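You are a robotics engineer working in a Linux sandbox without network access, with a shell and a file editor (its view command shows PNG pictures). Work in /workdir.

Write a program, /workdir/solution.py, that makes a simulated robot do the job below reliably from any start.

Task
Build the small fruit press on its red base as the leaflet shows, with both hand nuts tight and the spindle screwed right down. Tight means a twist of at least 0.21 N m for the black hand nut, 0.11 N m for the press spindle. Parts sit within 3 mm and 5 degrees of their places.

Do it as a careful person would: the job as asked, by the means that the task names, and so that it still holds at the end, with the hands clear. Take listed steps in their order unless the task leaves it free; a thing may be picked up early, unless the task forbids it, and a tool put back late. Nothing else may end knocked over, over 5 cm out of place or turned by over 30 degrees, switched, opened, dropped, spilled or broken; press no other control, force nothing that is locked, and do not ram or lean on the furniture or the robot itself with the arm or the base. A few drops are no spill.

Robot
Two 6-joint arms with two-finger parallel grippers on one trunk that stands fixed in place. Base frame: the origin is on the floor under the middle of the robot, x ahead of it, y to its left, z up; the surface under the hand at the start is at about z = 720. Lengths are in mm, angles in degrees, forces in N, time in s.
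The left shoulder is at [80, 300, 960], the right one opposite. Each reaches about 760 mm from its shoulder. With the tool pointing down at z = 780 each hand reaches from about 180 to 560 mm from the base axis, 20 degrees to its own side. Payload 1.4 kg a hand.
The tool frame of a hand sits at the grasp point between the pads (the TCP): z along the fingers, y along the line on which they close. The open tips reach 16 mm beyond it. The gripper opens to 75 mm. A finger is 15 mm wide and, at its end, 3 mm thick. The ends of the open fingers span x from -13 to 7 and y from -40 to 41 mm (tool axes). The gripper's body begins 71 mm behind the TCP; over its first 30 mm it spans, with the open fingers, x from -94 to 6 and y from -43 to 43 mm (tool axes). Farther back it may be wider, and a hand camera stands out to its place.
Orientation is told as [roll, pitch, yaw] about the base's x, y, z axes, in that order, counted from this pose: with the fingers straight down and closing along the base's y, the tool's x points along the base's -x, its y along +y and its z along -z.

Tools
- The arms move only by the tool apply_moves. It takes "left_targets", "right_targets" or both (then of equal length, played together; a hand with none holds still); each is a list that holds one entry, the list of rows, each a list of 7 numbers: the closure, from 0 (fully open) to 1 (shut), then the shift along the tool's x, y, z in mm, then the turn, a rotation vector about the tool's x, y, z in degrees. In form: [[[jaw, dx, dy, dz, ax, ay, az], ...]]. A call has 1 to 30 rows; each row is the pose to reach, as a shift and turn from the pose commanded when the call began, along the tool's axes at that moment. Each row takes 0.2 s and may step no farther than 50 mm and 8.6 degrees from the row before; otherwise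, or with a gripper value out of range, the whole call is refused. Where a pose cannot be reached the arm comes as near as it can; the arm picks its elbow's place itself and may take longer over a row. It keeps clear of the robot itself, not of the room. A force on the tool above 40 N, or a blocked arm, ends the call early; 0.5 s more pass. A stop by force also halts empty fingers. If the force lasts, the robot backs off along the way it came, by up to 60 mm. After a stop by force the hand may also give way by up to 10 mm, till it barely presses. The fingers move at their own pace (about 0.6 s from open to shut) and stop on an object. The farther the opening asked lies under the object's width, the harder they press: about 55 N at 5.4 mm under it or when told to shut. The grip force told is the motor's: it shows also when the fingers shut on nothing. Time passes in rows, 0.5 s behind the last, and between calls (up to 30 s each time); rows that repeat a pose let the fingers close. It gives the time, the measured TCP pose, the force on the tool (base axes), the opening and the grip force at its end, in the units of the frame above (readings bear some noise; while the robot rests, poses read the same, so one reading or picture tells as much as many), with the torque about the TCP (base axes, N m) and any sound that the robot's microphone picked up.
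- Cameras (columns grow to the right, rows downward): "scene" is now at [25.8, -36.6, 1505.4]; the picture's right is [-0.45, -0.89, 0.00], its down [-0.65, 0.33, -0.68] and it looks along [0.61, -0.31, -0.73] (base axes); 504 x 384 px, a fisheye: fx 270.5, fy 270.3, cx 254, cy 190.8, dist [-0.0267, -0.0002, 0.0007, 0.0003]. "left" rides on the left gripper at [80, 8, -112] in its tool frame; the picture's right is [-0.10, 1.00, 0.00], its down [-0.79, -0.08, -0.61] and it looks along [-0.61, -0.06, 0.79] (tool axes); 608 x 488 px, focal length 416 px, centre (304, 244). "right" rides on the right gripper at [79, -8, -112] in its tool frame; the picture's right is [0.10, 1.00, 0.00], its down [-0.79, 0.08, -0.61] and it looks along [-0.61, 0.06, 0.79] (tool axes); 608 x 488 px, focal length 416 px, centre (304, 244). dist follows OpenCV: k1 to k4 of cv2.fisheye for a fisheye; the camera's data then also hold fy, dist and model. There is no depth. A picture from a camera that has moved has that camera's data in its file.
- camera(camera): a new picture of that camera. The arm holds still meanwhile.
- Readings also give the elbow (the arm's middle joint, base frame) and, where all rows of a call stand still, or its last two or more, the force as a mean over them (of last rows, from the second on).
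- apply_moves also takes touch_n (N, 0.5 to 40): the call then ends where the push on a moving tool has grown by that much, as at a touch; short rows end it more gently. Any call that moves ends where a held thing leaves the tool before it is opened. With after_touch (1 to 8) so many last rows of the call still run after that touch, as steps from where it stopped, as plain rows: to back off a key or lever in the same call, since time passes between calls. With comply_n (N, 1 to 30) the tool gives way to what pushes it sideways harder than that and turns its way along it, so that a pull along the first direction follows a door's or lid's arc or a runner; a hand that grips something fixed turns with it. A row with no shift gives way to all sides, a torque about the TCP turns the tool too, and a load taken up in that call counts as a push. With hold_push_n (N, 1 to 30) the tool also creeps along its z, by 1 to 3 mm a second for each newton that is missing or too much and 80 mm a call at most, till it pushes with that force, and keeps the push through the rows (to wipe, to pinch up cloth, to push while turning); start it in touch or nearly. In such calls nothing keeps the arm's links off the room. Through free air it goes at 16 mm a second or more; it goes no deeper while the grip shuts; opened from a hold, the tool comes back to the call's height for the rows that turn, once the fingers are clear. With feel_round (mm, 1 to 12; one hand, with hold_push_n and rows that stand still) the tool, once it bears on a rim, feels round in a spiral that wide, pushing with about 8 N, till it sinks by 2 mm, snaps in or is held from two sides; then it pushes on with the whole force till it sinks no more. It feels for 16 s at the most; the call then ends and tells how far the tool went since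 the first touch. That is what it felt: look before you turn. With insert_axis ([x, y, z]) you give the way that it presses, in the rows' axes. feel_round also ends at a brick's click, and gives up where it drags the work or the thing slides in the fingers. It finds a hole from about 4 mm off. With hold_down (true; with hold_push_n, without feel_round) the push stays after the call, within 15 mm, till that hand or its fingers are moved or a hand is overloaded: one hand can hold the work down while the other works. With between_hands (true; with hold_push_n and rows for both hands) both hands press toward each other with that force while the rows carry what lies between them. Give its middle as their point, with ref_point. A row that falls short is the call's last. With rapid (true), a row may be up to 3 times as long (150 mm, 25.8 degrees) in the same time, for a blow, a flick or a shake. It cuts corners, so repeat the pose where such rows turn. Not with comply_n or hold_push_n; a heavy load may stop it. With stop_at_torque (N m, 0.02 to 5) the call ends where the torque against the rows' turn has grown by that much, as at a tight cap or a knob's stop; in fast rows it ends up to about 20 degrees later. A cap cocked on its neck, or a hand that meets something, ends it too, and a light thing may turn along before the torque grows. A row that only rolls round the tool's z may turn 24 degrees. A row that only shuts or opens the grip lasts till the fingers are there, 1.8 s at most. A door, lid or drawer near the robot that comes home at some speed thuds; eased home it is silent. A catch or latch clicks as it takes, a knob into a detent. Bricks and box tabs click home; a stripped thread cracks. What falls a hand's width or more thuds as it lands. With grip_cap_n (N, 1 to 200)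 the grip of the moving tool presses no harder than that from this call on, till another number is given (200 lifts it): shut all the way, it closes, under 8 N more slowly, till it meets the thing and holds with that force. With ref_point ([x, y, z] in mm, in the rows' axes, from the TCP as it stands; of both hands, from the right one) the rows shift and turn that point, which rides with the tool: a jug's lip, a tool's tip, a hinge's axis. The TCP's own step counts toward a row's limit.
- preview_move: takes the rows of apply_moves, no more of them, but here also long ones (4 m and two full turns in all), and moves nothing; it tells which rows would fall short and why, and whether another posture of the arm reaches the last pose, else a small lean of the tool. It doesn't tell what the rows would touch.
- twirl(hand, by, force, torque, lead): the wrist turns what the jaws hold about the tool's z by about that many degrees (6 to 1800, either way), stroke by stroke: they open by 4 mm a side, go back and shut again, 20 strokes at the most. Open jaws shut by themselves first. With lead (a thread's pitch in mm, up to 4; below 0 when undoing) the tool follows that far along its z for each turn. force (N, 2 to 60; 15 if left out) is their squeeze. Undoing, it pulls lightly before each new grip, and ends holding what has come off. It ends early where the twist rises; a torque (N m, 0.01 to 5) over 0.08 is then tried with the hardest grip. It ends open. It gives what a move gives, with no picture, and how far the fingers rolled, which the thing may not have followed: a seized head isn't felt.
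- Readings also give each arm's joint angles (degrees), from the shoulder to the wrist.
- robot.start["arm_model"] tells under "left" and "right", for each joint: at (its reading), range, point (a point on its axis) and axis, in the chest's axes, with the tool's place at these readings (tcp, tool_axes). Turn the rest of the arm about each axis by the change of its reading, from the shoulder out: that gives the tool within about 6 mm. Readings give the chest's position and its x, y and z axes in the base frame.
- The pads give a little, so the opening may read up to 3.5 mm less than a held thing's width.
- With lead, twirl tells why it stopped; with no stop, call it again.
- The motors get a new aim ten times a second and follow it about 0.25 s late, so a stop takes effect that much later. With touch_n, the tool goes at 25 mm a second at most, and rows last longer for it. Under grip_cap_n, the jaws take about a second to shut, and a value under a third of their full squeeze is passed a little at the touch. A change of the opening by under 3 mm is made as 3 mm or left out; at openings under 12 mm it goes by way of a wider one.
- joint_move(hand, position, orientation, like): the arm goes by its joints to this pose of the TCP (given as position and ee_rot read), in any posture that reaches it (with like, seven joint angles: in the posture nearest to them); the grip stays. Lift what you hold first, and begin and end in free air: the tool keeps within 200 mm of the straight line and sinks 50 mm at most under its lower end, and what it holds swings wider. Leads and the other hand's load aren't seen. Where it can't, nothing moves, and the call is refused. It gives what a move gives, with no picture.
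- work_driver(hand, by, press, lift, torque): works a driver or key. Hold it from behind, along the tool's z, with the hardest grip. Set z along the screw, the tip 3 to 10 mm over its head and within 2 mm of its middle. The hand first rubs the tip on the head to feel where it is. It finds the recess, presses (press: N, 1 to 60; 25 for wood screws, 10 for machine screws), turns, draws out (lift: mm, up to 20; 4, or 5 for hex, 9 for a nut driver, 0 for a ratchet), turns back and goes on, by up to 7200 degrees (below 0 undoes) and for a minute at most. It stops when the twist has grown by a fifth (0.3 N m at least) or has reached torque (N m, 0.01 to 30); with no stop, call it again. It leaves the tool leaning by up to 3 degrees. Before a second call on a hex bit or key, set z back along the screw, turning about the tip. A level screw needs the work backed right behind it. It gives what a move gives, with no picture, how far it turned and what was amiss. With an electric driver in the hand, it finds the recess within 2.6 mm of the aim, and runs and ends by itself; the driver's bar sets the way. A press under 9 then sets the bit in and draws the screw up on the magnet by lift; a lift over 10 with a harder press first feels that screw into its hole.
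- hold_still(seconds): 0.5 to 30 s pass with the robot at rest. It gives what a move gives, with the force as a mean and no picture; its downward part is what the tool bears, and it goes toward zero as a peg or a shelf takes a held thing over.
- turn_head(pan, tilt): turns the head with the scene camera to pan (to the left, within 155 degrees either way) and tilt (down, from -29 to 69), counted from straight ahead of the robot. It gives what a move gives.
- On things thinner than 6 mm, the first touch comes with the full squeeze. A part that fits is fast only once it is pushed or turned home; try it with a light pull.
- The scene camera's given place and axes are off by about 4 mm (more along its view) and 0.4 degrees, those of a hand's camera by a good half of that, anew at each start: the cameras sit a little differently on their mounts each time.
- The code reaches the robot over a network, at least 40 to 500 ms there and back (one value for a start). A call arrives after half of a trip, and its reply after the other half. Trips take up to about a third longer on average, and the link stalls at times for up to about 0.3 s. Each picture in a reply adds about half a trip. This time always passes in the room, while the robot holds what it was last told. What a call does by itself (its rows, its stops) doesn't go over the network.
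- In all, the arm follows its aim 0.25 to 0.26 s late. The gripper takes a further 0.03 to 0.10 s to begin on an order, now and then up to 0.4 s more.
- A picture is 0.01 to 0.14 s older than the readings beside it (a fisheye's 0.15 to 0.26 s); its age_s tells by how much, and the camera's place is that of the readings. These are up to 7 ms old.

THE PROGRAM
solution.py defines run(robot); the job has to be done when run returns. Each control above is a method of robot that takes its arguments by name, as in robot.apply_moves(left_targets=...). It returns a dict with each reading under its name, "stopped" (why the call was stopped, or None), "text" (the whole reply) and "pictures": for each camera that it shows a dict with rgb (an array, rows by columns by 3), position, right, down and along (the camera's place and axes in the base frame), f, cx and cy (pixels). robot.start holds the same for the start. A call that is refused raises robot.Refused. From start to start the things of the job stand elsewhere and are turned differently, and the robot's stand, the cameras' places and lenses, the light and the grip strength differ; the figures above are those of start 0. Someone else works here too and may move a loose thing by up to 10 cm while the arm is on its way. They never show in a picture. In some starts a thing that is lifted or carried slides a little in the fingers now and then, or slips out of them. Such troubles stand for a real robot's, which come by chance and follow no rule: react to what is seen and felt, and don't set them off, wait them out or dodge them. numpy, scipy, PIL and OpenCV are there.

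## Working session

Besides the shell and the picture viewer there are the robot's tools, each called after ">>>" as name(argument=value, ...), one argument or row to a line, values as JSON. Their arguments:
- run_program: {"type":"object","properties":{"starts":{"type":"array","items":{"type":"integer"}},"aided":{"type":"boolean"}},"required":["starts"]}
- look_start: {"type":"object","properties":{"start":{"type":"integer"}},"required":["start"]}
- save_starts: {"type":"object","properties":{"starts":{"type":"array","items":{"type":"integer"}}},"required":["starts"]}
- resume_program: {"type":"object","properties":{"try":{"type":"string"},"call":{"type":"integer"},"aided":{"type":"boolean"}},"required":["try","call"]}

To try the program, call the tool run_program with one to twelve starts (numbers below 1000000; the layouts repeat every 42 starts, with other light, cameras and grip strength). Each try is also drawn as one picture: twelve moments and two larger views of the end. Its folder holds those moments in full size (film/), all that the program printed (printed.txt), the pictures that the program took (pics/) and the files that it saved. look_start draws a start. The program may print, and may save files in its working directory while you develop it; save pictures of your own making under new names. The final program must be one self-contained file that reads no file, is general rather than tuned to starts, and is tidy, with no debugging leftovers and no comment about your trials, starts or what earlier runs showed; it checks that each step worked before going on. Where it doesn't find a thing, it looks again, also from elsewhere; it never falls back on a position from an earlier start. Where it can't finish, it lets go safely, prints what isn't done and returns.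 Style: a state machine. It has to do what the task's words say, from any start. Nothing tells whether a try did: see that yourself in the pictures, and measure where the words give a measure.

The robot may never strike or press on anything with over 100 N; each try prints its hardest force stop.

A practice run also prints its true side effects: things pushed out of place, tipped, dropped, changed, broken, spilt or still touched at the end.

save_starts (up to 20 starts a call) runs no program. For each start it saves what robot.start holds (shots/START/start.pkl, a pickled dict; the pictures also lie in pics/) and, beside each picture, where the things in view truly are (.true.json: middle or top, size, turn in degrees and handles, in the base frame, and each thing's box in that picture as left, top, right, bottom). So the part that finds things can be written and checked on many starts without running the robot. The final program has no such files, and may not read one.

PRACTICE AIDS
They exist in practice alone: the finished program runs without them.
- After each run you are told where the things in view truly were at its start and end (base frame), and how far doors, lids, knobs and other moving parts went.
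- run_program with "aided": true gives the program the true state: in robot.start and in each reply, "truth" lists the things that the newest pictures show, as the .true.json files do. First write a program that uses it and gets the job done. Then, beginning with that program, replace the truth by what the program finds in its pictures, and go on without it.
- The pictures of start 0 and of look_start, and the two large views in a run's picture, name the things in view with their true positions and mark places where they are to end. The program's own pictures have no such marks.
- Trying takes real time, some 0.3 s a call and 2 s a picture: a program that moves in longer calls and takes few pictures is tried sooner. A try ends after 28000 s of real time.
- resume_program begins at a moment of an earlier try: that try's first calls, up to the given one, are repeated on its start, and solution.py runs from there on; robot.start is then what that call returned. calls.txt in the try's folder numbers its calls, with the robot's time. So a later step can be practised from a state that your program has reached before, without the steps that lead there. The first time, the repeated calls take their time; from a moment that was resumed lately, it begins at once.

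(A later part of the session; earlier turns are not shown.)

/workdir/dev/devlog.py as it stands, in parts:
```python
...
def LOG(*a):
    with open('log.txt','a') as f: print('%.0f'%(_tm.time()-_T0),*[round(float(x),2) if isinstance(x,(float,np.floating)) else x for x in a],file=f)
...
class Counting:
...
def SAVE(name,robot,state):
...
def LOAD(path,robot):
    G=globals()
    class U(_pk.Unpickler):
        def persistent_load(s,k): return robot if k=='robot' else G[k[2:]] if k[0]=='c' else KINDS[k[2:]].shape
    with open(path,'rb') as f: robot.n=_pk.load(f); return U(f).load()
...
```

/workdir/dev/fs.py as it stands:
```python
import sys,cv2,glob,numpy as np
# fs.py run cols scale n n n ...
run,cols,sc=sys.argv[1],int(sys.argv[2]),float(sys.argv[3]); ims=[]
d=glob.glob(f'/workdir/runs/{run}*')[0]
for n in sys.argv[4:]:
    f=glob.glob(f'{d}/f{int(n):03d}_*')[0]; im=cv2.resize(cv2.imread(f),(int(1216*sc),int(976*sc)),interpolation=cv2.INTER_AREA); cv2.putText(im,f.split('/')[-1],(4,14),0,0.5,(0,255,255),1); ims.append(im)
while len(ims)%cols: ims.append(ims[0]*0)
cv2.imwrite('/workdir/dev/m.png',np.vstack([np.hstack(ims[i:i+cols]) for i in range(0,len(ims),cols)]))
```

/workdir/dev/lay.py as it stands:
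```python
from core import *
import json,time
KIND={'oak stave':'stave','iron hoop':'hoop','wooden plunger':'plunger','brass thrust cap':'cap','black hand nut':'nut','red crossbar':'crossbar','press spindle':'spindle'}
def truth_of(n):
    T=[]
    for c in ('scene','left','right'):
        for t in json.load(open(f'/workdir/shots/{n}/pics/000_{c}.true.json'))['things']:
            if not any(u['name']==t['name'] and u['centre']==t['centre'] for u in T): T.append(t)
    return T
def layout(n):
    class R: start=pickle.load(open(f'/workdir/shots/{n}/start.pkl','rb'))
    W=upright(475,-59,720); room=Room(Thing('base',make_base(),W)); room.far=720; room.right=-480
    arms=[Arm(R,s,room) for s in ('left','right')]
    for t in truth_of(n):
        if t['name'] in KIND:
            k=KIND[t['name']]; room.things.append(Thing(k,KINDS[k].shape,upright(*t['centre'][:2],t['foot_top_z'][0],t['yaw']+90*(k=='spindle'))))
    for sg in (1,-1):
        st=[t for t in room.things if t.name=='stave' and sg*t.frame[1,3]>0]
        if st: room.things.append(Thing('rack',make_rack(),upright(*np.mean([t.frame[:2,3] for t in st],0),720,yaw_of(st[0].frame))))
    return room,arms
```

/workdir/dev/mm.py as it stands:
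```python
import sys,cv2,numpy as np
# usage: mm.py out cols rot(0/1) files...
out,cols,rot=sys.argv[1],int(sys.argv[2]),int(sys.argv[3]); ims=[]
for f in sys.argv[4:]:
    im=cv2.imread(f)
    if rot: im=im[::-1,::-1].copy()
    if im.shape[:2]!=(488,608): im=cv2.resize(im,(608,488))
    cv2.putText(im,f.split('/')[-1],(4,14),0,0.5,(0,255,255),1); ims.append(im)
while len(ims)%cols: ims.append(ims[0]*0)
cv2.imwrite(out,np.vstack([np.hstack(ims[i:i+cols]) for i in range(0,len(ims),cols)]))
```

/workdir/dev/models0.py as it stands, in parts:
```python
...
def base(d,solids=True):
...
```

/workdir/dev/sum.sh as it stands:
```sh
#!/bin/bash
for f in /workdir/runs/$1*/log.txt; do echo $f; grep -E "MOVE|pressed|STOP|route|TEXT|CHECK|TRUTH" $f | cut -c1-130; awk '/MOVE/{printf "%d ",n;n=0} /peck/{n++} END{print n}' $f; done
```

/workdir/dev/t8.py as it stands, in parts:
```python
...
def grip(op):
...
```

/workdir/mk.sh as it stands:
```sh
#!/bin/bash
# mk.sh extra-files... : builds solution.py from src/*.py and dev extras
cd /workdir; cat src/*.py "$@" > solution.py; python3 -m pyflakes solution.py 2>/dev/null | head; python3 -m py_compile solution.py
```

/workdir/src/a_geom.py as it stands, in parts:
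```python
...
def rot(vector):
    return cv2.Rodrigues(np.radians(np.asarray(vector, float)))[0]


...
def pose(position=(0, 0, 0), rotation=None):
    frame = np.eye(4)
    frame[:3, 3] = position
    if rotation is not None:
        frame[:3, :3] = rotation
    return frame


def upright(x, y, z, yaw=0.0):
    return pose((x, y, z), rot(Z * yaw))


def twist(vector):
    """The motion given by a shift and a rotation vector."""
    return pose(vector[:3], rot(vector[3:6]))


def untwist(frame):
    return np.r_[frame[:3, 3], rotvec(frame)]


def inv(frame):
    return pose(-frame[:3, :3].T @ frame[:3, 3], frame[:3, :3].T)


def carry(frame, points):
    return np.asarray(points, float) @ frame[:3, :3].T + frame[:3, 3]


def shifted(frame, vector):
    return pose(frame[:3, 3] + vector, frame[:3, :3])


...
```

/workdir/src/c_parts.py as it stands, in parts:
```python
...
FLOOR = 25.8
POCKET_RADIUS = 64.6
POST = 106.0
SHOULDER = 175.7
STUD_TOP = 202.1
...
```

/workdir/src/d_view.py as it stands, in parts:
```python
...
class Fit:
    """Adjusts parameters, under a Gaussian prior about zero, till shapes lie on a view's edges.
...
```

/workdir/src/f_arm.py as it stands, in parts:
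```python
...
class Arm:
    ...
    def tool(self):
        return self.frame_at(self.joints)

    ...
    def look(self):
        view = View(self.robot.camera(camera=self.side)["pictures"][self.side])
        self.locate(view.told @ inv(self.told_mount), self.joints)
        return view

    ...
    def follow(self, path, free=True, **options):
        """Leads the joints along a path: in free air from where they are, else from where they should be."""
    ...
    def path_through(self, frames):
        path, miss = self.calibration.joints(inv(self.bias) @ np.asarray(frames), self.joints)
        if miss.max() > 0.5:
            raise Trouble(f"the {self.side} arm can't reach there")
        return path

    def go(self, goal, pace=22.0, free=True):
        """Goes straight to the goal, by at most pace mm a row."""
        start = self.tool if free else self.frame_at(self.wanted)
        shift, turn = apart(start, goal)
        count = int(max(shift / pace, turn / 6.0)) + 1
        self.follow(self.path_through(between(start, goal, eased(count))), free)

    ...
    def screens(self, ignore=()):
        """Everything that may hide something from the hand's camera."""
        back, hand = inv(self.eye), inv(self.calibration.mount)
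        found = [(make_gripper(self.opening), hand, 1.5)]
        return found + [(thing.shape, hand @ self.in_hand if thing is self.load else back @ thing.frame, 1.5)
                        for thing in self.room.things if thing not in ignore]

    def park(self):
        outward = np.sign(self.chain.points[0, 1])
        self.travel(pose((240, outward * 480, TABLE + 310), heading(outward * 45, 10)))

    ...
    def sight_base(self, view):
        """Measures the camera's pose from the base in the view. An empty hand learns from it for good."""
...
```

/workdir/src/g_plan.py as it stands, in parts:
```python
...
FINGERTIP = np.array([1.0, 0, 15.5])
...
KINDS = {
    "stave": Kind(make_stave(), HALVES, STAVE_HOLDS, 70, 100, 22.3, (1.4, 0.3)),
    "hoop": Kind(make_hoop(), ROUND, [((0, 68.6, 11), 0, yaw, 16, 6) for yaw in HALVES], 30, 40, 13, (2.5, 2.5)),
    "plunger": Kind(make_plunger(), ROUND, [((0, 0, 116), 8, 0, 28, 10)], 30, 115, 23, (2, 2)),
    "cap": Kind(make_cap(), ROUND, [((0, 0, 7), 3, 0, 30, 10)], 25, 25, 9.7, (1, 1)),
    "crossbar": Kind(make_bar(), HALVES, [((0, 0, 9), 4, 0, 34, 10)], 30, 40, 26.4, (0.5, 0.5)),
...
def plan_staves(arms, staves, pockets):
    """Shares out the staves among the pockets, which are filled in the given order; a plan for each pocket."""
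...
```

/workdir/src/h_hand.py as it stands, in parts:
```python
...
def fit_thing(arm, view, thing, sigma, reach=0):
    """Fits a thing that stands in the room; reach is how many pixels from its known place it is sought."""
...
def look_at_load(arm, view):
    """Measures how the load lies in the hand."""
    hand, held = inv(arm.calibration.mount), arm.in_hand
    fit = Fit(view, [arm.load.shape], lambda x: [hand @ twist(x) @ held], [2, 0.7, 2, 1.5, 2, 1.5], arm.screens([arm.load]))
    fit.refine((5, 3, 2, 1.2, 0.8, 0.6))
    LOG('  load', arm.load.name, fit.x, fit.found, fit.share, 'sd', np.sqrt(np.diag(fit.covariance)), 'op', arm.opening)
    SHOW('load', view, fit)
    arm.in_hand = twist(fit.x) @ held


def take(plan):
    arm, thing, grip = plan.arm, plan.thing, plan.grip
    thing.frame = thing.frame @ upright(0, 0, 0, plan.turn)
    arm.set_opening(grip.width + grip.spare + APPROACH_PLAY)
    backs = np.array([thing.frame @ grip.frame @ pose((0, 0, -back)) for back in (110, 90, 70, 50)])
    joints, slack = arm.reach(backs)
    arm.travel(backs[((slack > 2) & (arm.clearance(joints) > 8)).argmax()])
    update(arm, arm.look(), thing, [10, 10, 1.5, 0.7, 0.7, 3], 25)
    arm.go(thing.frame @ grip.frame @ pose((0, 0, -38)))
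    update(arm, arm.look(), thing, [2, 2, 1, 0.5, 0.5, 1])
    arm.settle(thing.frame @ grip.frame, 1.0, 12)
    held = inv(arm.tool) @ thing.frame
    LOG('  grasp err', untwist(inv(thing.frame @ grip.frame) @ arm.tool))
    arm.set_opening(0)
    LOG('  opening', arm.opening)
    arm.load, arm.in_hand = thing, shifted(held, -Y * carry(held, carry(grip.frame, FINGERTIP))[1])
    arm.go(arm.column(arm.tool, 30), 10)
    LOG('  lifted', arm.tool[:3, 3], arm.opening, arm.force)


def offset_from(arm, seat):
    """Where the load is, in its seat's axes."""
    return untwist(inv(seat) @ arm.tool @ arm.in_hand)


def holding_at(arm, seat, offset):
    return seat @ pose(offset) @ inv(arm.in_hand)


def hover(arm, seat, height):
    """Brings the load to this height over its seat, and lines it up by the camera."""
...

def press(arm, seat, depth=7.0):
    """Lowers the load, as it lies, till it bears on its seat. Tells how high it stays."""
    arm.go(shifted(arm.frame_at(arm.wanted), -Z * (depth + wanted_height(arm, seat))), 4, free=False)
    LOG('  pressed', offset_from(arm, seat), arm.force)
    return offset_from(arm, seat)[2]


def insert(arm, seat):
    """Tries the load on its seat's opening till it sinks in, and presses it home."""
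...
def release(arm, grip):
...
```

>>> resume_program(
  try="017_start0",
  call=48,
  aided=true,
)

```text
start 0: the program crashed; ended at 340 s after 132 calls; force stops 0; side effects: berry stave9 is still touched; picture: runs/018_start0/film.png
truly, at the start (base frame, mm): brass thrust cap middle [391.0, 213.0, 733.0], turned -81.0 degrees; oak stave middle [388.0, 108.0, 778.0], turned 3.0 degrees; oak stave middle [431.0, 110.0, 778.0], turned 3.0 degrees; iron hoop middle [404.0, -368.0, 730.0], turned -100.0 degrees; oak stave middle [474.0, 112.0, 778.0], turned 3.0 degrees; oak stave middle [517.0, 114.0, 778.0], turned 3.0 degrees; wooden plunger middle [575.0, -355.0, 789.0], turned -92.0 degrees; oak stave middle [383.0, -233.0, 778.0], turned 1.0 degrees; oak stave middle [426.0, -232.0, 778.0], turned 1.0 degrees; oak stave middle [560.0, 116.0, 778.0], turned 3.0 degrees; oak stave middle [469.0, -231.0, 778.0], turned 1.0 degrees; oak stave middle [512.0, -230.0, 778.0], turned 1.0 degrees; oak stave middle [340.0, -234.0, 778.0], turned 1.0 degrees; red crossbar middle [316.0, -37.0, 729.0], turned -95.0 degrees; black hand nut middle [452.0, 211.0, 736.0], turned -81.0 degrees; black hand nut middle [505.0, 244.0, 736.0], turned -81.0 degrees
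truly, at the end (base frame, mm): brass thrust cap middle [391.0, 213.0, 733.0], turned -81.0 degrees; oak stave middle [388.0, 108.0, 778.0], turned 3.0 degrees; oak stave middle [527.0, -20.0, 796.0], turned 36.0 degrees; iron hoop middle [404.0, -368.0, 730.0], turned -100.0 degrees; oak stave middle [474.0, 112.0, 778.0], turned 3.0 degrees; oak stave middle [517.0, 114.0, 778.0], turned 3.0 degrees; oak stave middle [527.0, -96.0, 796.0], turned -36.0 degrees; oak stave middle [560.0, 116.0, 778.0], turned 3.0 degrees; oak stave middle [455.0, 4.0, 818.0], turned -72.0 degrees; oak stave middle [512.0, -230.0, 778.0], turned 1.0 degrees; oak stave middle [340.0, -234.0, 778.0], turned 1.0 degrees; red crossbar middle [316.0, -37.0, 729.0], turned -95.0 degrees; black hand nut middle [452.0, 211.0, 736.0], turned -81.0 degrees; black hand nut middle [505.0, 244.0, 736.0], turned -81.0 degrees; press spindle middle [577.0, 243.0, 763.0], turned -81.0 degrees; stave rack middle [474.0, 112.0, 733.0], turned -87.0 degrees
Traceback (most recent call last):
  File "solution.py", line 1354, in run
    for p in plan_staves(arms,named(room,'stave'),pockets): move(robot,arms,p)
                                                            ~~~~^^^^^^^^^^^^^^
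  File "solution.py", line 1347, in move
    take(p); hover(a,p.seat,KINDS[p.thing.name].rim+6); insert(a,p.seat)
                                                        ~~~~~~^^^^^^^^^^
  File "solution.py", line 1280, in insert
    raise Trouble(f"the {arm.load.name} does not go in")
<run_path>.Trouble: the stave does not go in
```

```bash
cd /workdir; dev/sum.sh 018 | grep -v TEXT; grep TEXT runs/018*/log.txt | cut -d' ' -f5- | cut -c1-60 | sed 's/[0-9.-]\+/N/g' | sort | uniq -c | sort -rn | head
```

```text
/workdir/runs/018_start0/log.txt
95 MOVE stave right 12.2 31 25 [431. 110. 728.] [526.26 -21.03 745.8 ] t 0
142   pressed [ 0.2   0.27  0.22 -0.03  0.05 -0.08] [1.4 1.  5.3]
147 MOVE stave right 12.76 31 20 [ 383. -233.  728.] [526.26 -96.97 745.8 ] t 150.1
218   pressed [ 0.13 -0.61 -0.21 -0.11  0.01  0.14] [2.3 1.2 3.9]
224 MOVE stave right 12.16 31 0 [ 469. -231.  728.] [454.04   2.44 745.8 ] t 204.1
270   pressed [-2.58  1.11 19.01  0.8   0.74  0.26] [2.9 2.  8.7]
285   pressed [-0.47  0.88 19.01  0.62  0.32  0.25] [ 1.9  0.8 11.8]
0 1 5 24
```

```bash
cd /workdir; awk '/MOVE/{n++} n>=3' runs/018_start0/log.txt | grep -v "^      ->" | cut -c1-120; python3 - <<'E'
import pickle,numpy as np
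np.set_printoptions(precision=2,suppress=True,linewidth=200)
F=pickle.load(open('/workdir/runs/018_start0/fr.pkl','rb')); print(len(F))
for f in F[-24:]:
    print(int(f['free']),'step',f['path'][-1]-f['j0'],'lead',f['cmd']-f['j'],'err',f['j']-f['path'][-1],'droop',f['state'][1:4,0],'drag',f['state'][1:4,1])
print(F[-1]['j'])
E
```

```text
224 MOVE stave right 12.16 31 0 [ 469. -231.  728.] [454.04   2.44 745.8 ] t 204.1
231   fit stave [-1.49 -3.34 -0.36 -0.1  -0.16  0.12] [62] [0.91]
233   fit stave [ 0.5  -0.33 -0.05 -0.01 -0.    0.04] [60] [0.98]
235   grasp err [-0.7  -0.09 -1.28  0.02 -0.12  0.11]
237   opening 30.0
242   lifted [ 469.76 -234.23  886.03] 30.0 [-0.1 -0.1 -1.6]
253   load stave [ 0.05  0.17  0.11  0.19  0.22 -0.28] [55] [0.98] sd [0.48 0.23 0.71 0.27 0.24 0.64] op 30.0
253   base right [-0.03 -0.33  0.98 -0.13  0.06 -0.06] [376] [0.88]
253   hover 94.3 [-1.23  2.91 93.21  0.09  0.06  0.21]
261   load stave [ 0.06 -0.04 -0.04 -0.05  0.24 -0.1 ] [58] [0.98] sd [0.48 0.2  0.7  0.25 0.24 0.63] op 30.0
261   base right [ 0.08 -0.28 -0.13 -0.02  0.01  0.12] [329] [0.81]
261   hover 34.3 [-0.18 -0.74 31.95 -0.14 -0.02 -0.14]
266   peck [0. 0.] [0. 0.] [-0.91  1.56 21.12  0.23  0.14 -0.07] [2.8 1.9 3.4]
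270   pressed [-2.58  1.11 19.01  0.8   0.74  0.26] [2.9 2.  8.7]
275   load stave [-0.01  0.1   0.08  0.28 -0.02 -0.13] [59] [0.98] sd [0.47 0.19 0.69 0.23 0.23 0.6 ] op 30.0
281   peck [0. 0.] [ 0.54 -0.94] [ 0.64  0.26 20.52  0.33  0.02  0.2 ] [0.1 1.  3.6]
285   pressed [-0.47  0.88 19.01  0.62  0.32  0.25] [ 1.9  0.8 11.8]
289   load stave [ 0.27 -0.01 -0.15 -0.04 -0.14 -0.46] [60] [0.97] sd [0.45 0.17 0.66 0.22 0.23 0.6 ] op 30.0
294   peck [ 0.  -0.4] [ 0.16 -1.09] [ 0.2  -0.63 21.08  0.03 -0.04 -0.19] [ 2.8  2.8 -0.3]
300   peck [-0.2  0. ] [ 0.04 -0.95] [-0.49 -0.14 20.74  0.3  -0.03  0.3 ] [-1.1 -1.5  4.2]
305   peck [0.  0.6] [ 0.22 -0.87] [-0.23  0.87 21.04  0.13  0.06 -0.17] [0.6 0.8 1.8]
309   load stave [ 0.54 -0.1  -0.56 -0.4  -0.22 -0.62] [68] [0.99] sd [0.36 0.11 0.53 0.16 0.2  0.61] op 30.0
314   peck [ 0.  -0.8] [ 0.35 -1.03] [ 0.34 -1.67 21.44  0.16 -0.07 -0.09] [-2.7 -1.3  3.3]
319   peck [0. 0.] [ 0.15 -0.51] [-0.34  0.77 21.48  0.26  0.13 -0.07] [1.2 1.4 3.7]
324   peck [ 0.  -0.4] [ 0.35 -0.97] [ 0.4  -0.56 21.42  0.25  0.03  0.01] [0.5 0.5 3.3]
330   peck [-0.2  0. ] [ 0.11 -0.87] [ 0.07 -0.33 21.64  0.05  0.04  0.03] [ 0.5 -0.5  2.4]
335   peck [-0.4 -1. ] [-0.05 -0.68] [-0.66 -0.49 21.51  0.16  0.03  0.04] [ 0.9 -0.2  4.1]
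340   peck [0.2 0.4] [ 0.11 -0.98] [-0.38  0.9  21.37  0.36  0.12 -0.03] [1.1 0.1 2.8]
344   load stave [ 0.04 -0.03 -0.17  0.01 -0.16  0.2 ] [69] [1.] sd [0.35 0.12 0.53 0.16 0.2  0.61] op 30.0
349   peck [-0.2 -1.2] [ 0.45 -1.28] [-0.17 -1.4  21.44  0.24  0.06 -0.16] [2.5 1.6 4.8]
354   peck [0.4 0.4] [ 0.43 -1.16] [ 0.06 -0.07 21.53  0.23  0.17 -0.14] [0.8 0.9 2.7]
359   peck [0.8 1.4] [ 0.64 -0.88] [ 0.68  1.13 21.38  0.09  0.09  0.25] [1.6 1.7 4.8]
366   peck [-0.4 -1.2] [ 0.71 -0.72] [ 0.63 -0.22 21.51  0.54  0.06 -0.29] [-3.6 -1.2  1.9]
372   peck [0.4 1.8] [ 0.09 -1.3 ] [-0.82  1.78 21.5   0.3   0.18  0.25] [1.8 0.  3.4]
377   peck [-0.6 -1.2] [ 0.83 -1.29] [-0.25 -1.97 21.73  0.24  0.17 -0.18] [3.5 2.1 4.7]
380   load stave [ 0.05  0.01 -0.04  0.05 -0.27 -0.03] [67] [0.97] sd [0.35 0.12 0.53 0.16 0.2  0.59] op 30.0
385   peck [-0.8 -1. ] [ 0.62 -0.83] [-0.5  -2.14 21.43 -0.03  0.21  0.08] [2.1 0.7 4.1]
390   peck [-1.4  0.2] [ 0.44 -0.14] [-0.79 -0.18 21.18 -0.23  0.02  0.06] [0.6 0.8 6.3]
397   peck [ 1. -1.] [0.07 0.08] [ 0.82  0.98 21.5   0.25  0.22  0.03] [2.1 1.3 4. ]
404   peck [ 1. -1.] [ 0.17 -1.1 ] [ 1.59 -2.86 21.63 -0.05 -0.18  0.17] [3.9 2.4 5.3]
409   peck [ 1. -1.] [-0.18  0.01] [ 0.48 -2.24 21.6  -0.14  0.02  0.11] [2.9 1.  5. ]
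414   peck [ 1. -1.] [0.13 0.76] [ 0.49 -0.33 21.46  0.07  0.01 -0.06] [3.5 1.8 4.3]
417   load stave [-0.02  0.   -0.02 -0.05 -0.06  0.02] [67] [0.97] sd [0.35 0.11 0.53 0.16 0.2  0.6 ] op 30.0
422   peck [-1. -1.] [0.44 0.36] [-0.5  -0.71 21.55  0.02  0.05 -0.06] [ 0.5 -0.4  4.2]
110
1 step [ 0.16 -1.02  0.02  1.11  0.06  0.41] lead [ 0.29 -1.23  0.32 -0.02  0.12  0.34] err [-0.09  0.53 -0.27  0.43 -0.08 -0.29] droop [-0.24 -0.16  0.14] drag [0.46 0.23 0.28]
1 step [ 0.09 -0.53  0.27 -0.43  0.08  0.29] lead [ 0.31 -0.9   0.32 -0.26  0.13  0.46] err [-0.03 -0.07 -0.25 -0.03 -0.1  -0.24] droop [-0.45 -0.16 -0.03] drag [0.52 0.23 0.26]
0 step [ 0.05  0.66  2.38 -2.7   0.1   0.26] lead [ 0.33  0.83  0.27 -0.54 -0.05 -0.  ] err [-0.05 -0.74 -0.05  0.26  0.09  0.25] droop [-0.43 -0.04 -0.02] drag [0.51 0.25 0.25]
1 step [-0.07  0.83 -3.29  3.01 -0.08 -0.36] lead [-0.03  0.55 -0.92  0.78 -0.12 -0.31] err [ 0.07 -0.46  0.62 -0.54 -0.08  0.23] droop [-0.43 -0.04 -0.02] drag [0.51 0.25 0.25]
0 step [-0.05  1.02  1.54 -2.2   0.08 -0.21] lead [ 0.03  0.62  0.86 -0.92 -0.09  0.18] err [ 0.05 -0.29 -0.85  0.81 -0.1  -0.2 ] droop [-0.24 -0.3   0.19] drag [0.57 0.31 0.3 ]
1 step [ 0.05 -1.1   0.18  1.26  0.1   0.3 ] lead [ 0.18 -0.72  0.19  0.18  0.08  0.2 ] err [-0.05 -0.09 -0.17  0.3  -0.09  0.07] droop [-0.24 -0.3   0.19] drag [0.57 0.31 0.3 ]
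0 step [ 0.07  0.69  2.29 -3.03  0.09 -0.05] lead [ 0.17  0.93  0.48 -0.9   0.08  0.07] err [-0.02 -0.58 -0.38  0.69 -0.1   0.16] droop [-0.21 -0.23  0.07] drag [0.56 0.33 0.28]
0 step [-0.06  0.68 -3.21  2.82  0.1  -0.24] lead [ 0.02  0.07  0.    0.01  0.08 -0.08] err [-0.05  0.26 -0.56  0.34 -0.09  0.1 ] droop [-0.21 -0.23  0.07] drag [0.56 0.33 0.28]
1 step [ 0.04 -1.3   2.83 -1.59 -0.26 -0.21] lead [ 0.17 -0.76  0.45 -0.25 -0.18 -0.13] err [-0.05 -0.   -0.35  0.04 -0.13 -0.08] droop [-0.21 -0.23  0.07] drag [0.56 0.33 0.28]
0 step [ 0.08  0.6   2.47 -2.76  0.13  0.11] lead [ 0.22  0.7   0.98 -1.29  0.01  0.05] err [-0.08 -0.35 -0.72  1.06 -0.22 -0.15] droop [-0.21 -0.1   0.06] drag [0.56 0.35 0.29]
1 step [ 0.09  0.35 -2.47  2.15  0.22  0.16] lead [0.3  0.01 0.02 0.12 0.26 0.24] err [-0.04  0.34 -0.47  0.22 -0.14 -0.01] droop [-0.21 -0.1   0.06] drag [0.56 0.35 0.29]
0 step [ 0.06  0.24  2.62 -2.96  0.14  0.03] lead [ 0.33  0.15  1.78 -1.88  0.19  0.36] err [-0.06  0.03 -1.39  1.59 -0.08 -0.12] droop [-0.34  0.09 -0.03] drag [0.52 0.3  0.27]
1 step [-0.17 -1.02  0.01  0.8   0.08 -0.11] lead [-0.19 -1.3   0.39 -0.13  0.14  0.07] err [ 0.02  0.44 -0.02  0.37  0.06 -0.1 ] droop [-0.34  0.09 -0.03] drag [0.52 0.3  0.27]
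1 step [-0.02 -0.44  0.02 -0.37 -0.06  0.1 ] lead [-0.21 -0.84  0.28 -0.36 -0.06  0.04] err [ 0.02 -0.22  0.11 -0.06  0.04  0.19] droop [-0.51  0.09 -0.17] drag [0.55 0.3  0.25]
0 step [-0.    0.81  2.02 -2.67 -0.04 -0.16] lead [ 0.01  0.31  1.41 -1.31  0.12  0.37] err [-0.11 -0.2  -1.02  0.92 -0.15 -0.14] droop [-0.43  0.09 -0.15] drag [0.54 0.3  0.24]
1 step [ 0.12 -0.74 -0.49  1.53  0.15  0.15] lead [ 0.3  -0.71 -0.04  0.36  0.23  0.23] err [-0.08 -0.26 -0.17 -0.27 -0.03  0.02] droop [-0.43  0.09 -0.15] drag [0.54 0.3  0.24]
1 step [ 0.08  0.26  0.17  0.27  0.03 -0.02] lead [0.27 0.21 0.39 0.22 0.05 0.21] err [ 0.03  0.    0.08  0.    0.16 -0.04] droop [-0.32  0.18 -0.04] drag [0.53 0.29 0.26]
0 step [-0.01  0.6   2.03 -2.73 -0.16  0.06] lead [ 0.26  0.55  1.28 -1.61  0.06  0.31] err [ 0.04 -0.35 -0.86  1.31  0.16 -0.13] droop [-0.33  0.14 -0.04] drag [0.53 0.28 0.26]
1 step [-0.06  0.08 -1.86  1.69 -0.16  0.11] lead [ 0.02  0.22 -0.12  0.35 -0.16  0.29] err [ 0.06 -0.01 -0.02 -0.13  0.03 -0.04] droop [-0.33  0.14 -0.04] drag [0.53 0.28 0.26]
0 step [-0.04  0.6   2.14 -2.6  -0.03  0.06] lead [ 0.08  0.58  1.19 -1.54 -0.08  0.33] err [ 0.04 -0.37 -0.76  1.27 -0.06 -0.08] droop [-0.33  0.15  0.01] drag [0.53 0.28 0.27]
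1 step [-0.12 -0.03 -1.7   1.61  0.06 -0.  ] lead [-0.21 -0.08  0.16  0.04 -0.16 -0.09] err [ 0.09  0.02 -0.29  0.24  0.21  0.33] droop [-0.33  0.15  0.01] drag [0.53 0.28 0.27]
0 step [-0.07  0.56  2.43 -2.97 -0.21 -0.31] lead [-0.12  0.58  1.25 -1.38  0.04  0.11] err [ 0.07 -0.38 -0.72  1.03  0.01  0.13] droop [-0.33  0.26 -0.09] drag [0.53 0.26 0.26]
0 step [ 0.03 -0.09 -1.86  2.02 -0.01 -0.03] lead [ 0.2  -0.72  0.42 -0.13 -0.02  0.27] err [-0.03 -0.14 -0.42  0.3   0.06 -0.02] droop [-0.33  0.26 -0.09] drag [0.53 0.26 0.26]
1 step [ 0.05 -0.31  1.45 -0.89 -0.23 -0.03] lead [ 0.27 -0.66  0.47 -0.33 -0.06  0.  ] err [-0.05 -0.2   0.05 -0.02 -0.11  0.08] droop [-0.33  0.26 -0.09] drag [0.53 0.26 0.26]
[ 31.67  49.87  61.21  65.83  85.48 106.4 ]
```

```bash
cd /workdir; python3 - <<'E'
p='/workdir/src/h_hand.py'; s=open(p).read()
s=s.replace('''    hand, held = inv(arm.calibration.mount), arm.in_hand
    fit = Fit(view, [arm.load.shape], lambda x: [hand @ twist(x) @ held], [2, 0.7, 2, 1.5, 2, 1.5], arm.screens([arm.load]))
''','''    hand, held = inv(arm.calibration.mount), arm.as_taken
    fit = Fit(view, [arm.load.shape], lambda x: [hand @ twist(x) @ held], [1.5, 0.4, 1.5, 0.3, 1.5, 0.25], arm.screens([arm.load]))
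''')
s=s.replace('''    held = inv(arm.tool) @ thing.frame
''','''    error = untwist(inv(arm.tool) @ thing.frame @ grip.frame)
''')
s=s.replace('''    arm.load, arm.in_hand = thing, shifted(held, -Y * carry(held, carry(grip.frame, FINGERTIP))[1])
''','''    arm.load = thing
    arm.in_hand = arm.as_taken = twist(error * (1, 0, 1, 0, 1, 0)) @ inv(grip.frame)
''')
s=s.replace('''def press(arm''','''def rock_in(arm, seat, across, way, rim):
    """Sets the load down leaning, so that one corner dips into the opening, slides it along the seat's y
    till that corner meets the wall, and rights it."""
    marks = (0, 4, 12, 16)
    steps = np.array([np.interp(np.arange(17), marks, values)
                      for values in ((-3, -3, 11, 0.5), (7, -3.5, -7, -15), (3, 3, 3, 0))]).T
    frames = [seat @ pose((across, way * along, rim + rise), rot(-X * way * lean)) @ inv(arm.in_hand)
              for along, rise, lean in steps]
    for _ in range(3):
        arm.go(frames[0], 7)
        if np.abs(offset_from(arm, seat)[:3] - (across, -3 * way, rim + 7)).max() < 1.8:
            break
    LOG('  start', offset_from(arm, seat))
    arm.follow(arm.path_through(frames[1:]), False)
    return offset_from(arm, seat)


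def press(arm''')
open(p,'w').write(s)
E
cat > dev/e5.py <<'E'
def move(robot,arms,p):
    a=p.arm; LOG('MOVE',p.thing.name,a.side,p.merit,p.grip.width,p.grip.tilt,p.thing.frame[:3,3],p.seat[:3,3],'t',robot.t)
    for b in arms:
        if b is not a and abs(b.tool[1,3])<450: b.park()
    take(p); hover(a,p.seat,28); ok=0
    for k in range(8):
        e=rock_in(a,p.seat,0,(-1)**k,22.3); LOG('  rock',k,e,a.force)
        if e[2]<17:
            ok+=1
            if ok==3: break
            a.go(holding_at(a,p.seat,(0,0,29)),5,False)
        else: a.go(holding_at(a,p.seat,(0,0,29)),5,False); look_at_load(a,a.look())
    else: insert(a,p.seat)
    press(a,p.seat); look_at_load(a,a.look())
    release(a,p.grip); p.thing.frame=p.seat; v=a.look(); a.sight_base(v); fit=fit_thing(a,v,p.thing,[2,2,3,2,2,2],10)
def named(room,n): return [t for t in room.things if t.name==n]
def run(robot):
    robot=Counting(robot)
    room,arms=LOAD('/workdir/runs/017_start0/cal.pkl',robot); W=room.base.frame
    pockets=[W@upright(0,0,FLOOR,a)@pose((POCKET_RADIUS,0,0)) for a in (36,-36,108,-108,180,0,72,-72,144,-144)]
    for p in plan_staves(arms,named(room,'stave'),pockets): move(robot,arms,p)
    SAVE('staves',robot,(room,arms))
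E
./mk.sh dev/devlog.py dev/e5.py
```

```text
(no output)
```

>>> resume_program(
  try="017_start0",
  call=48,
  aided=true,
)

```text
start 0: the program crashed; ended at 590 s after 248 calls; force stops 0; side effects: berry stave6 is still touched; picture: runs/019_start0/film.png
truly, at the start (base frame, mm): brass thrust cap middle [391.0, 213.0, 733.0], turned -81.0 degrees; oak stave middle [388.0, 108.0, 778.0], turned 3.0 degrees; oak stave middle [431.0, 110.0, 778.0], turned 3.0 degrees; iron hoop middle [404.0, -368.0, 730.0], turned -100.0 degrees; oak stave middle [474.0, 112.0, 778.0], turned 3.0 degrees; oak stave middle [517.0, 114.0, 778.0], turned 3.0 degrees; wooden plunger middle [575.0, -355.0, 789.0], turned -92.0 degrees; oak stave middle [383.0, -233.0, 778.0], turned 1.0 degrees; oak stave middle [426.0, -232.0, 778.0], turned 1.0 degrees; oak stave middle [560.0, 116.0, 778.0], turned 3.0 degrees; oak stave middle [469.0, -231.0, 778.0], turned 1.0 degrees; oak stave middle [512.0, -230.0, 778.0], turned 1.0 degrees; oak stave middle [340.0, -234.0, 778.0], turned 1.0 degrees; red crossbar middle [316.0, -37.0, 729.0], turned -95.0 degrees; black hand nut middle [452.0, 211.0, 736.0], turned -81.0 degrees; black hand nut middle [505.0, 244.0, 736.0], turned -81.0 degrees
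truly, at the end (base frame, mm): brass thrust cap middle [391.0, 213.0, 733.0], turned -81.0 degrees; oak stave middle [539.0, -58.0, 796.0], turned 0.0 degrees; oak stave middle [526.0, -21.0, 796.0], turned 36.0 degrees; iron hoop middle [404.0, -368.0, 730.0], turned -100.0 degrees; oak stave middle [473.0, 112.0, 778.0], turned 3.0 degrees; oak stave middle [515.0, 114.0, 778.0], turned 3.0 degrees; wooden plunger middle [575.0, -355.0, 789.0], turned -92.0 degrees; oak stave middle [527.0, -96.0, 796.0], turned -36.0 degrees; oak stave middle [495.0, 3.0, 796.0], turned 72.0 degrees; oak stave middle [411.0, -58.0, 796.0], turned 0.0 degrees; oak stave middle [455.0, 3.0, 796.0], turned -72.0 degrees; oak stave middle [455.0, -119.0, 796.0], turned 72.0 degrees; oak stave middle [499.0, -116.0, 916.0], turned -72.0 degrees; red crossbar middle [316.0, -37.0, 729.0], turned -95.0 degrees; black hand nut middle [452.0, 211.0, 736.0], turned -81.0 degrees; black hand nut middle [505.0, 244.0, 736.0], turned -81.0 degrees
Traceback (most recent call last):
  File "solution.py", line 1381, in run
    for p in plan_staves(arms,named(room,'stave'),pockets): move(robot,arms,p)
                                                            ~~~~^^^^^^^^^^^^^^
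  File "solution.py", line 1365, in move
    take(p); hover(a,p.seat,28); ok=0
             ~~~~~^^^^^^^^^^^^^
  File "solution.py", line 1218, in hover
    arm.settle(holding_at(arm, seat, rise * Z), 1.2)
    ~~~~~~~~~~^^^^^^^^^^^^^^^^^^^^^^^^^^^^^^^^^^^^^^
  File "solution.py", line 919, in settle
    self.go(goal, pace)
    ~~~~~~~^^^^^^^^^^^^
  File "solution.py", line 914, in go
    self.follow(self.path_through(between(start, goal, eased(count))), free)
                ~~~~~~~~~~~~~~~~~^^^^^^^^^^^^^^^^^^^^^^^^^^^^^^^^^^^^
  File "solution.py", line 906, in path_through
    raise Trouble(f"the {self.side} arm can't reach there")
<run_path>.Trouble: the right arm can't reach there
```

```bash
cd /workdir; grep -E "MOVE|rock|pressed|STOP|TEXT|CHECK|peck" runs/019*/log.txt | cut -c1-110
```

```text
7 MOVE stave right 12.2 31 25 [431. 110. 728.] [526.26 -21.03 745.8 ] t 0
54   rock 0 [-0.04 -2.7  21.6  -1.18 -0.36 -0.26] [-8.  -4.5  3.5]
69   rock 1 [-0.5  -0.16  6.64 -0.01 -0.02 -0.09] [-4.6 -2.4 -0.8]
79   rock 2 [ 0.42 -1.27 21.36 -0.73 -0.32 -0.14] [-8.5 -2.8  3.9]
91   rock 3 [ 0.16  0.02  7.9   0.39 -0.01  0.07] [ 1.9 -0.1  0. ]
101   rock 4 [ 0.91 -2.51 22.15 -0.68 -0.49 -0.05] [3.9 2.9 3.3]
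112   rock 5 [-0.46 -0.42  7.11  0.45 -0.02 -0.28] [ 0.6 -0.2  0.1]
115   pressed [ 0.14 -0.15  0.51 -0.01 -0.12 -0.3 ] [2.7 1.2 4.4]
121 MOVE stave right 12.76 31 20 [ 383. -233.  728.] [526.26 -96.97 745.8 ] t 190.9
165   rock 0 [ 0.21 -0.69  8.64 -0.3  -0.13  0.15] [ 5.2  2.2 -0.7]
177   rock 1 [-1.14 -0.43  7.79  0.08  0.37  0.15] [-5.4 -2.2 -0.3]
188   rock 2 [ 0.22 -0.3   6.57 -0.12 -0.13  0.21] [ 7.6  5.1 -0.8]
191   pressed [-0.19 -0.39 -0.39 -0.12  0.08  0.2 ] [-0.4  0.6  4.2]
198 MOVE stave right 12.16 31 0 [ 469. -231.  728.] [454.04   2.44 745.8 ] t 243.1
246   rock 0 [ 0.8  -0.71  6.77 -0.15  0.1  -0.11] [ 7.5  4.  -0.6]
258   rock 1 [ 2.58 -2.64  7.24 -0.22 -0.52 -0.3 ] [-6.  -3.4  0. ]
272   rock 2 [ 0.61 -0.81  6.68 -0.23 -0.42 -0.08] [ 6.7  4.3 -0.7]
275   pressed [ 0.53 -0.85 -1.22 -0.04 -0.32 -0.06] [-0.7 -0.8  2.9]
282 MOVE stave right 14.81 31 5 [ 512. -230.  728.] [ 454.04 -120.44  745.8 ] t 301.0
328   rock 0 [ 0.12  0.18  5.84 -0.16 -0.14 -0.12] [ 2.2  2.2 -1.5]
339   rock 1 [ 0.85 -0.26  7.47  0.35 -0.04  0.04] [3.7 0.8 0.3]
350   rock 2 [-0.59 -0.3   5.98 -0.17  0.36 -0.11] [ 2.8  1.7 -0.3]
354   pressed [-0.12  0.59  0.45  0.03  0.06 -0.19] [3.  2.2 6.7]
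359 MOVE stave left 12.8 31 20 [560. 116. 728.] [409.4 -59.  745.8] t 355.9
405   rock 0 [ 0.44 -0.08  7.29 -0.32  0.1   0.17] [-4.4  5.2 -1.5]
416   rock 1 [ 0.65 -0.24  7.28  0.26 -0.17 -0.02] [ 3.5 -3.2  0.2]
427   rock 2 [-0.02  0.31  6.7  -0.33  0.3  -0.03] [-3.9  5.1 -0.7]
430   pressed [ 0.01 -0.3  -0.04 -0.33  0.3  -0.03] [ 1.9 -2.   4.6]
436 MOVE stave right 2.93 12 30 [388. 108. 728.] [538.6 -59.  745.8] t 416.5
485   rock 0 [-0.66 -2.16  6.86 -0.88 -0.22 -0.  ] [3.3 1.4 0.1]
496   rock 1 [-0.34  2.37 25.32  1.24 -0.35 -0.43] [-4.8 -2.9  5.3]
507   rock 2 [-0.1  -0.88  6.88 -0.3  -0.04  0.07] [4.  1.1 0.2]
518   rock 3 [ 0.71  1.27 24.91  1.12 -0.05 -0.51] [-9.5 -3.   4.5]
532   rock 4 [ 0.46 -1.89  6.64 -0.55  0.06 -0.27] [ 5.5  2.3 -0.3]
535   pressed [ 0.03 -0.68  3.73 -0.04  0.16 -0.13] [ 0.4 -0.5  6.3]
541 MOVE stave right 2.03 31 25 [ 426. -232.  728.] [493.96   2.44 745.8 ] t 495.2
596   rock 0 [-1.25  5.85 21.44  0.49 -0.26  1.02] [-7.3 -4.2  2.7]
611   rock 1 [-0.75 -0.51 13.42  1.06 -0.78 -1.2 ] [ 4.6 -0.6  1.6]
622   rock 2 [-1.48  0.51 16.68 -0.46 -0.01  0.73] [-4.4 -3.7  2.3]
636   rock 3 [-0.55 -0.31 12.01  1.48 -0.89 -1.27] [ 7.  -0.7  2.7]
640   pressed [-0.11  0.19  9.24  1.41 -1.18 -1.07] [ 5.6 -0.5  8.5]
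647 MOVE stave right 8.87 12 10 [ 340. -234.  728.] [ 493.96 -120.44  745.8 ] t 568.6
```

```bash
cd /workdir/dev; cat > u9.py <<'E'
from lay import *
room,arms=layout(0); W=room.base.frame; a=arms[1]
g=[g for g in KINDS['stave'].grips if g.width==31 and g.tilt==25][0]
seat=W@upright(0,0,FLOOR,72)@pose((POCKET_RADIUS,0,0))
for h in (0,9,22):
    T=shifted(seat,h*Z)@g.frame; print(h,'stud top',carry(inv(T)@W,(0,POST,STUD_TOP)),'shoulder',carry(inv(T)@W,(0,POST,SHOULDER)))
    for k in (36,108): print('   nb',k,carry(inv(T)@W@upright(0,0,FLOOR,k)@pose((POCKET_RADIUS,0,0)),[(x,np.sign(72-k)*15.45,z) for x,z in ((-5.9,94.6),(-3.1,100),(3.1,100))]).round(1).tolist())
E
python3 u9.py; cd ..; awk '/MOVE/{n++} n==7' runs/019_start0/log.txt | grep -v "^      ->" | cut -c1-120;  python3 dev/mm.py dev/m.png 2 0 runs/019_start0/film/11* runs/019_start0/film/10*; ls runs/019_start0/film
```

```text
0 stud top [-67.45  32.76 -53.6 ] shoulder [-56.29  32.76 -29.67]
   nb 36 [[7.2, -22.0, 1.8], [2.8, -23.6, -2.2], [-1.7, -27.3, -0.1]]
   nb 108 [[7.2, 22.0, 1.8], [2.8, 23.6, -2.2], [-1.7, 27.3, -0.1]]
9 stud top [-63.64  32.76 -45.44] shoulder [-52.49  32.76 -21.51]
   nb 36 [[11.0, -22.0, 9.9], [6.6, -23.6, 6.0], [2.1, -27.3, 8.1]]
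   nb 108 [[11.0, 22.0, 9.9], [6.6, 23.6, 6.0], [2.1, 27.3, 8.1]]
22 stud top [-58.15  32.76 -33.66] shoulder [-46.99  32.76  -9.73]
   nb 36 [[16.5, -22.0, 21.7], [12.1, -23.6, 17.8], [7.6, -27.3, 19.9]]
   nb 108 [[16.5, 22.0, 21.7], [12.1, 23.6, 17.8], [7.6, 27.3, 19.9]]
541 MOVE stave right 2.03 31 25 [ 426. -232.  728.] [493.96   2.44 745.8 ] t 495.2
547   fit stave [-1.92 -4.04  0.2  -0.16  0.    0.06] [61] [0.95]
549   fit stave [ 0.02  0.7  -0.   -0.15  0.1  -0.25] [61] [0.97]
555   grasp err [1.68 0.08 0.72 0.24 0.11 0.16]
557   opening 30.0
560   lifted [ 421.26 -234.5   876.21] 30.2 [-0.1  0.1 -1. ]
574   load stave [-0.17  0.17 -0.72 -0.1   0.2  -0.01] [59] [0.92] sd [0.49 0.16 0.68 0.19 0.31 0.23] op 30.2
574   base right [ 0.68 -0.1  -0.11  0.04  0.09  0.07] [4] [0.14]
574   hover 124.0 [ -7.49   8.8  103.95   2.36   2.58   0.55]
585   load stave [ 0.41  0.22 -1.47 -0.07 -0.03 -0.01] [55] [0.86] sd [0.54 0.18 0.76 0.2  0.33 0.23] op 30.2
585   base right [-1.09  0.01  0.18  0.05 -0.1   0.02] [38] [0.9]
585   hover 34 [-0.82 -0.63 32.44  0.22 -0.01  0.08]
590   start [ 1.38 -3.62 29.71 -3.08 -0.3   0.09]
596   rock 0 [-1.25  5.85 21.44  0.49 -0.26  1.02] [-7.3 -4.2  2.7]
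601   load stave [-0.35  0.1  -0.39 -0.12  1.33  0.02] [57] [0.89] sd [0.47 0.16 0.66 0.19 0.32 0.23] op 30.2
605   start [ 0.77  2.32 30.13  2.85 -0.2  -0.08]
611   rock 1 [-0.75 -0.51 13.42  1.06 -0.78 -1.2 ] [ 4.6 -0.6  1.6]
616   start [ 1.01 -2.61 30.65 -2.87 -0.14  0.04]
622   rock 2 [-1.48  0.51 16.68 -0.46 -0.01  0.73] [-4.4 -3.7  2.3]
630   start [-0.61  4.05 28.98  3.03  0.   -0.03]
636   rock 3 [-0.55 -0.31 12.01  1.48 -0.89 -1.27] [ 7.  -0.7  2.7]
640   pressed [-0.11  0.19  9.24  1.41 -1.18 -1.07] [ 5.6 -0.5  8.5]
641   load stave [-0.2   0.09 -0.64 -0.04  1.23  0.  ] [46] [0.9] sd [0.5  0.16 0.69 0.22 0.88 0.23] op 30.2
647   base right [ 0.92  0.21  0.64  0.06  0.08 -0.02] [37] [0.8]
647   fit stave [-0.65 -0.97  1.27 -0.1  -0.44 -0.53] [57] [0.92]
00_103s.png
01_125s.png
02_144s.png
03_173s.png
04_212s.png
05_251s.png
06_281s.png
07_330s.png
08_389s.png
09_457s.png
10_507s.png
11_590s.png
```

```bash
cd /workdir; python3 - <<'E'
import pickle,numpy as np
np.set_printoptions(precision=2,suppress=True,linewidth=200)
F=pickle.load(open('/workdir/runs/019_start0/fr.pkl','rb')); print(len(F))
for i,f in enumerate(F):
    e=f['j']-f['path'][-1]
    if f['free'] and np.abs(e).max()>1.0: print(i,f['side'],f['load'],len(f['path']),'j',f['j'],'err',e,'step',f['path'][-1]-f['path'][-min(4,len(f['path']))],'F',f['F'])
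E
python3 dev/fs.py 019 2 0.5 $(awk '/MOVE/{n++} n==7' runs/019_start0/log.txt | grep -A1 load | grep -o 'f0[0-9]*' | head -2 | tr -d f | sed 's/^0*//')
```

```text
190
62 right stave 1 j [ 32.08  52.54  39.39  83.59  86.02 105.17] err [ 0.01  0.28 -0.91 -1.05 -0.   -0.06] step [0. 0. 0. 0. 0. 0.] F [-7.2 -4.8 -2.9]
64 right stave 12 j [ 32.17  51.03  58.43  69.18  86.12 105.21] err [-0.01  0.31 -0.54  1.69  0.1  -0.11] step [ 0.01  0.26  1.87 -2.14 -0.01  0.03] F [0.6 1.1 0.5]
65 right stave 1 j [ 31.93  55.33  51.57  74.82  85.6  104.95] err [ 0.07 -0.06 -0.04  1.61  0.18  0.02] step [0. 0. 0. 0. 0. 0.] F [-4.8 -2.8 -1.6]
72 right stave 1 j [ 31.84  55.89  50.64  74.57  85.57 104.8 ] err [-0.02  0.5  -0.97  1.36  0.15 -0.13] step [0. 0. 0. 0. 0. 0.] F [-9.1 -5.4 -1.9]
139 right stave 1 j [ 22.92  58.82  45.59  61.72  62.09 -63.68] err [ 0.25 -0.33  1.02 -0.77  0.07  0.18] step [0. 0. 0. 0. 0. 0.] F [-6.5 -1.6 -1.1]
146 right stave 1 j [ 22.23  58.23  46.45  61.18  60.97 -64.47] err [ 0.03  0.57 -1.07  0.75  0.09 -0.33] step [0. 0. 0. 0. 0. 0.] F [ 0.1 -0.2 -1.1]
160 right stave 20 j [ 31.83  57.36  25.54  77.34  69.98 -36.4 ] err [ 0.11  0.64  2.7  -0.6  -0.28 -0.17] step [ 0.    5.52  0.   -2.76  0.    0.  ] F [ 0.5 -0.6 -2.7]
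161 right stave 1 j [ 31.73  55.7   23.92  77.43  70.58 -36.02] err [ 0.04  0.28 -1.71  1.21  0.38  0.15] step [0. 0. 0. 0. 0. 0.] F [-4.  -2.4 -3.8]
163 right stave 1 j [ 31.67  54.74  27.34  75.17  70.16 -36.18] err [-0.02 -0.67  1.7  -1.06 -0.05 -0.01] step [0. 0. 0. 0. 0. 0.] F [ 1.3  0.8 -0.2]
170 right stave 4 j [ 30.68  49.96  57.1   50.6   67.07 -36.11] err [-0.01  0.28 -1.06  0.32  0.1   0.11] step [-0.87  1.44 -0.95  1.35 -2.05  0.13] F [-1.8 -0.6 -1.4]
```

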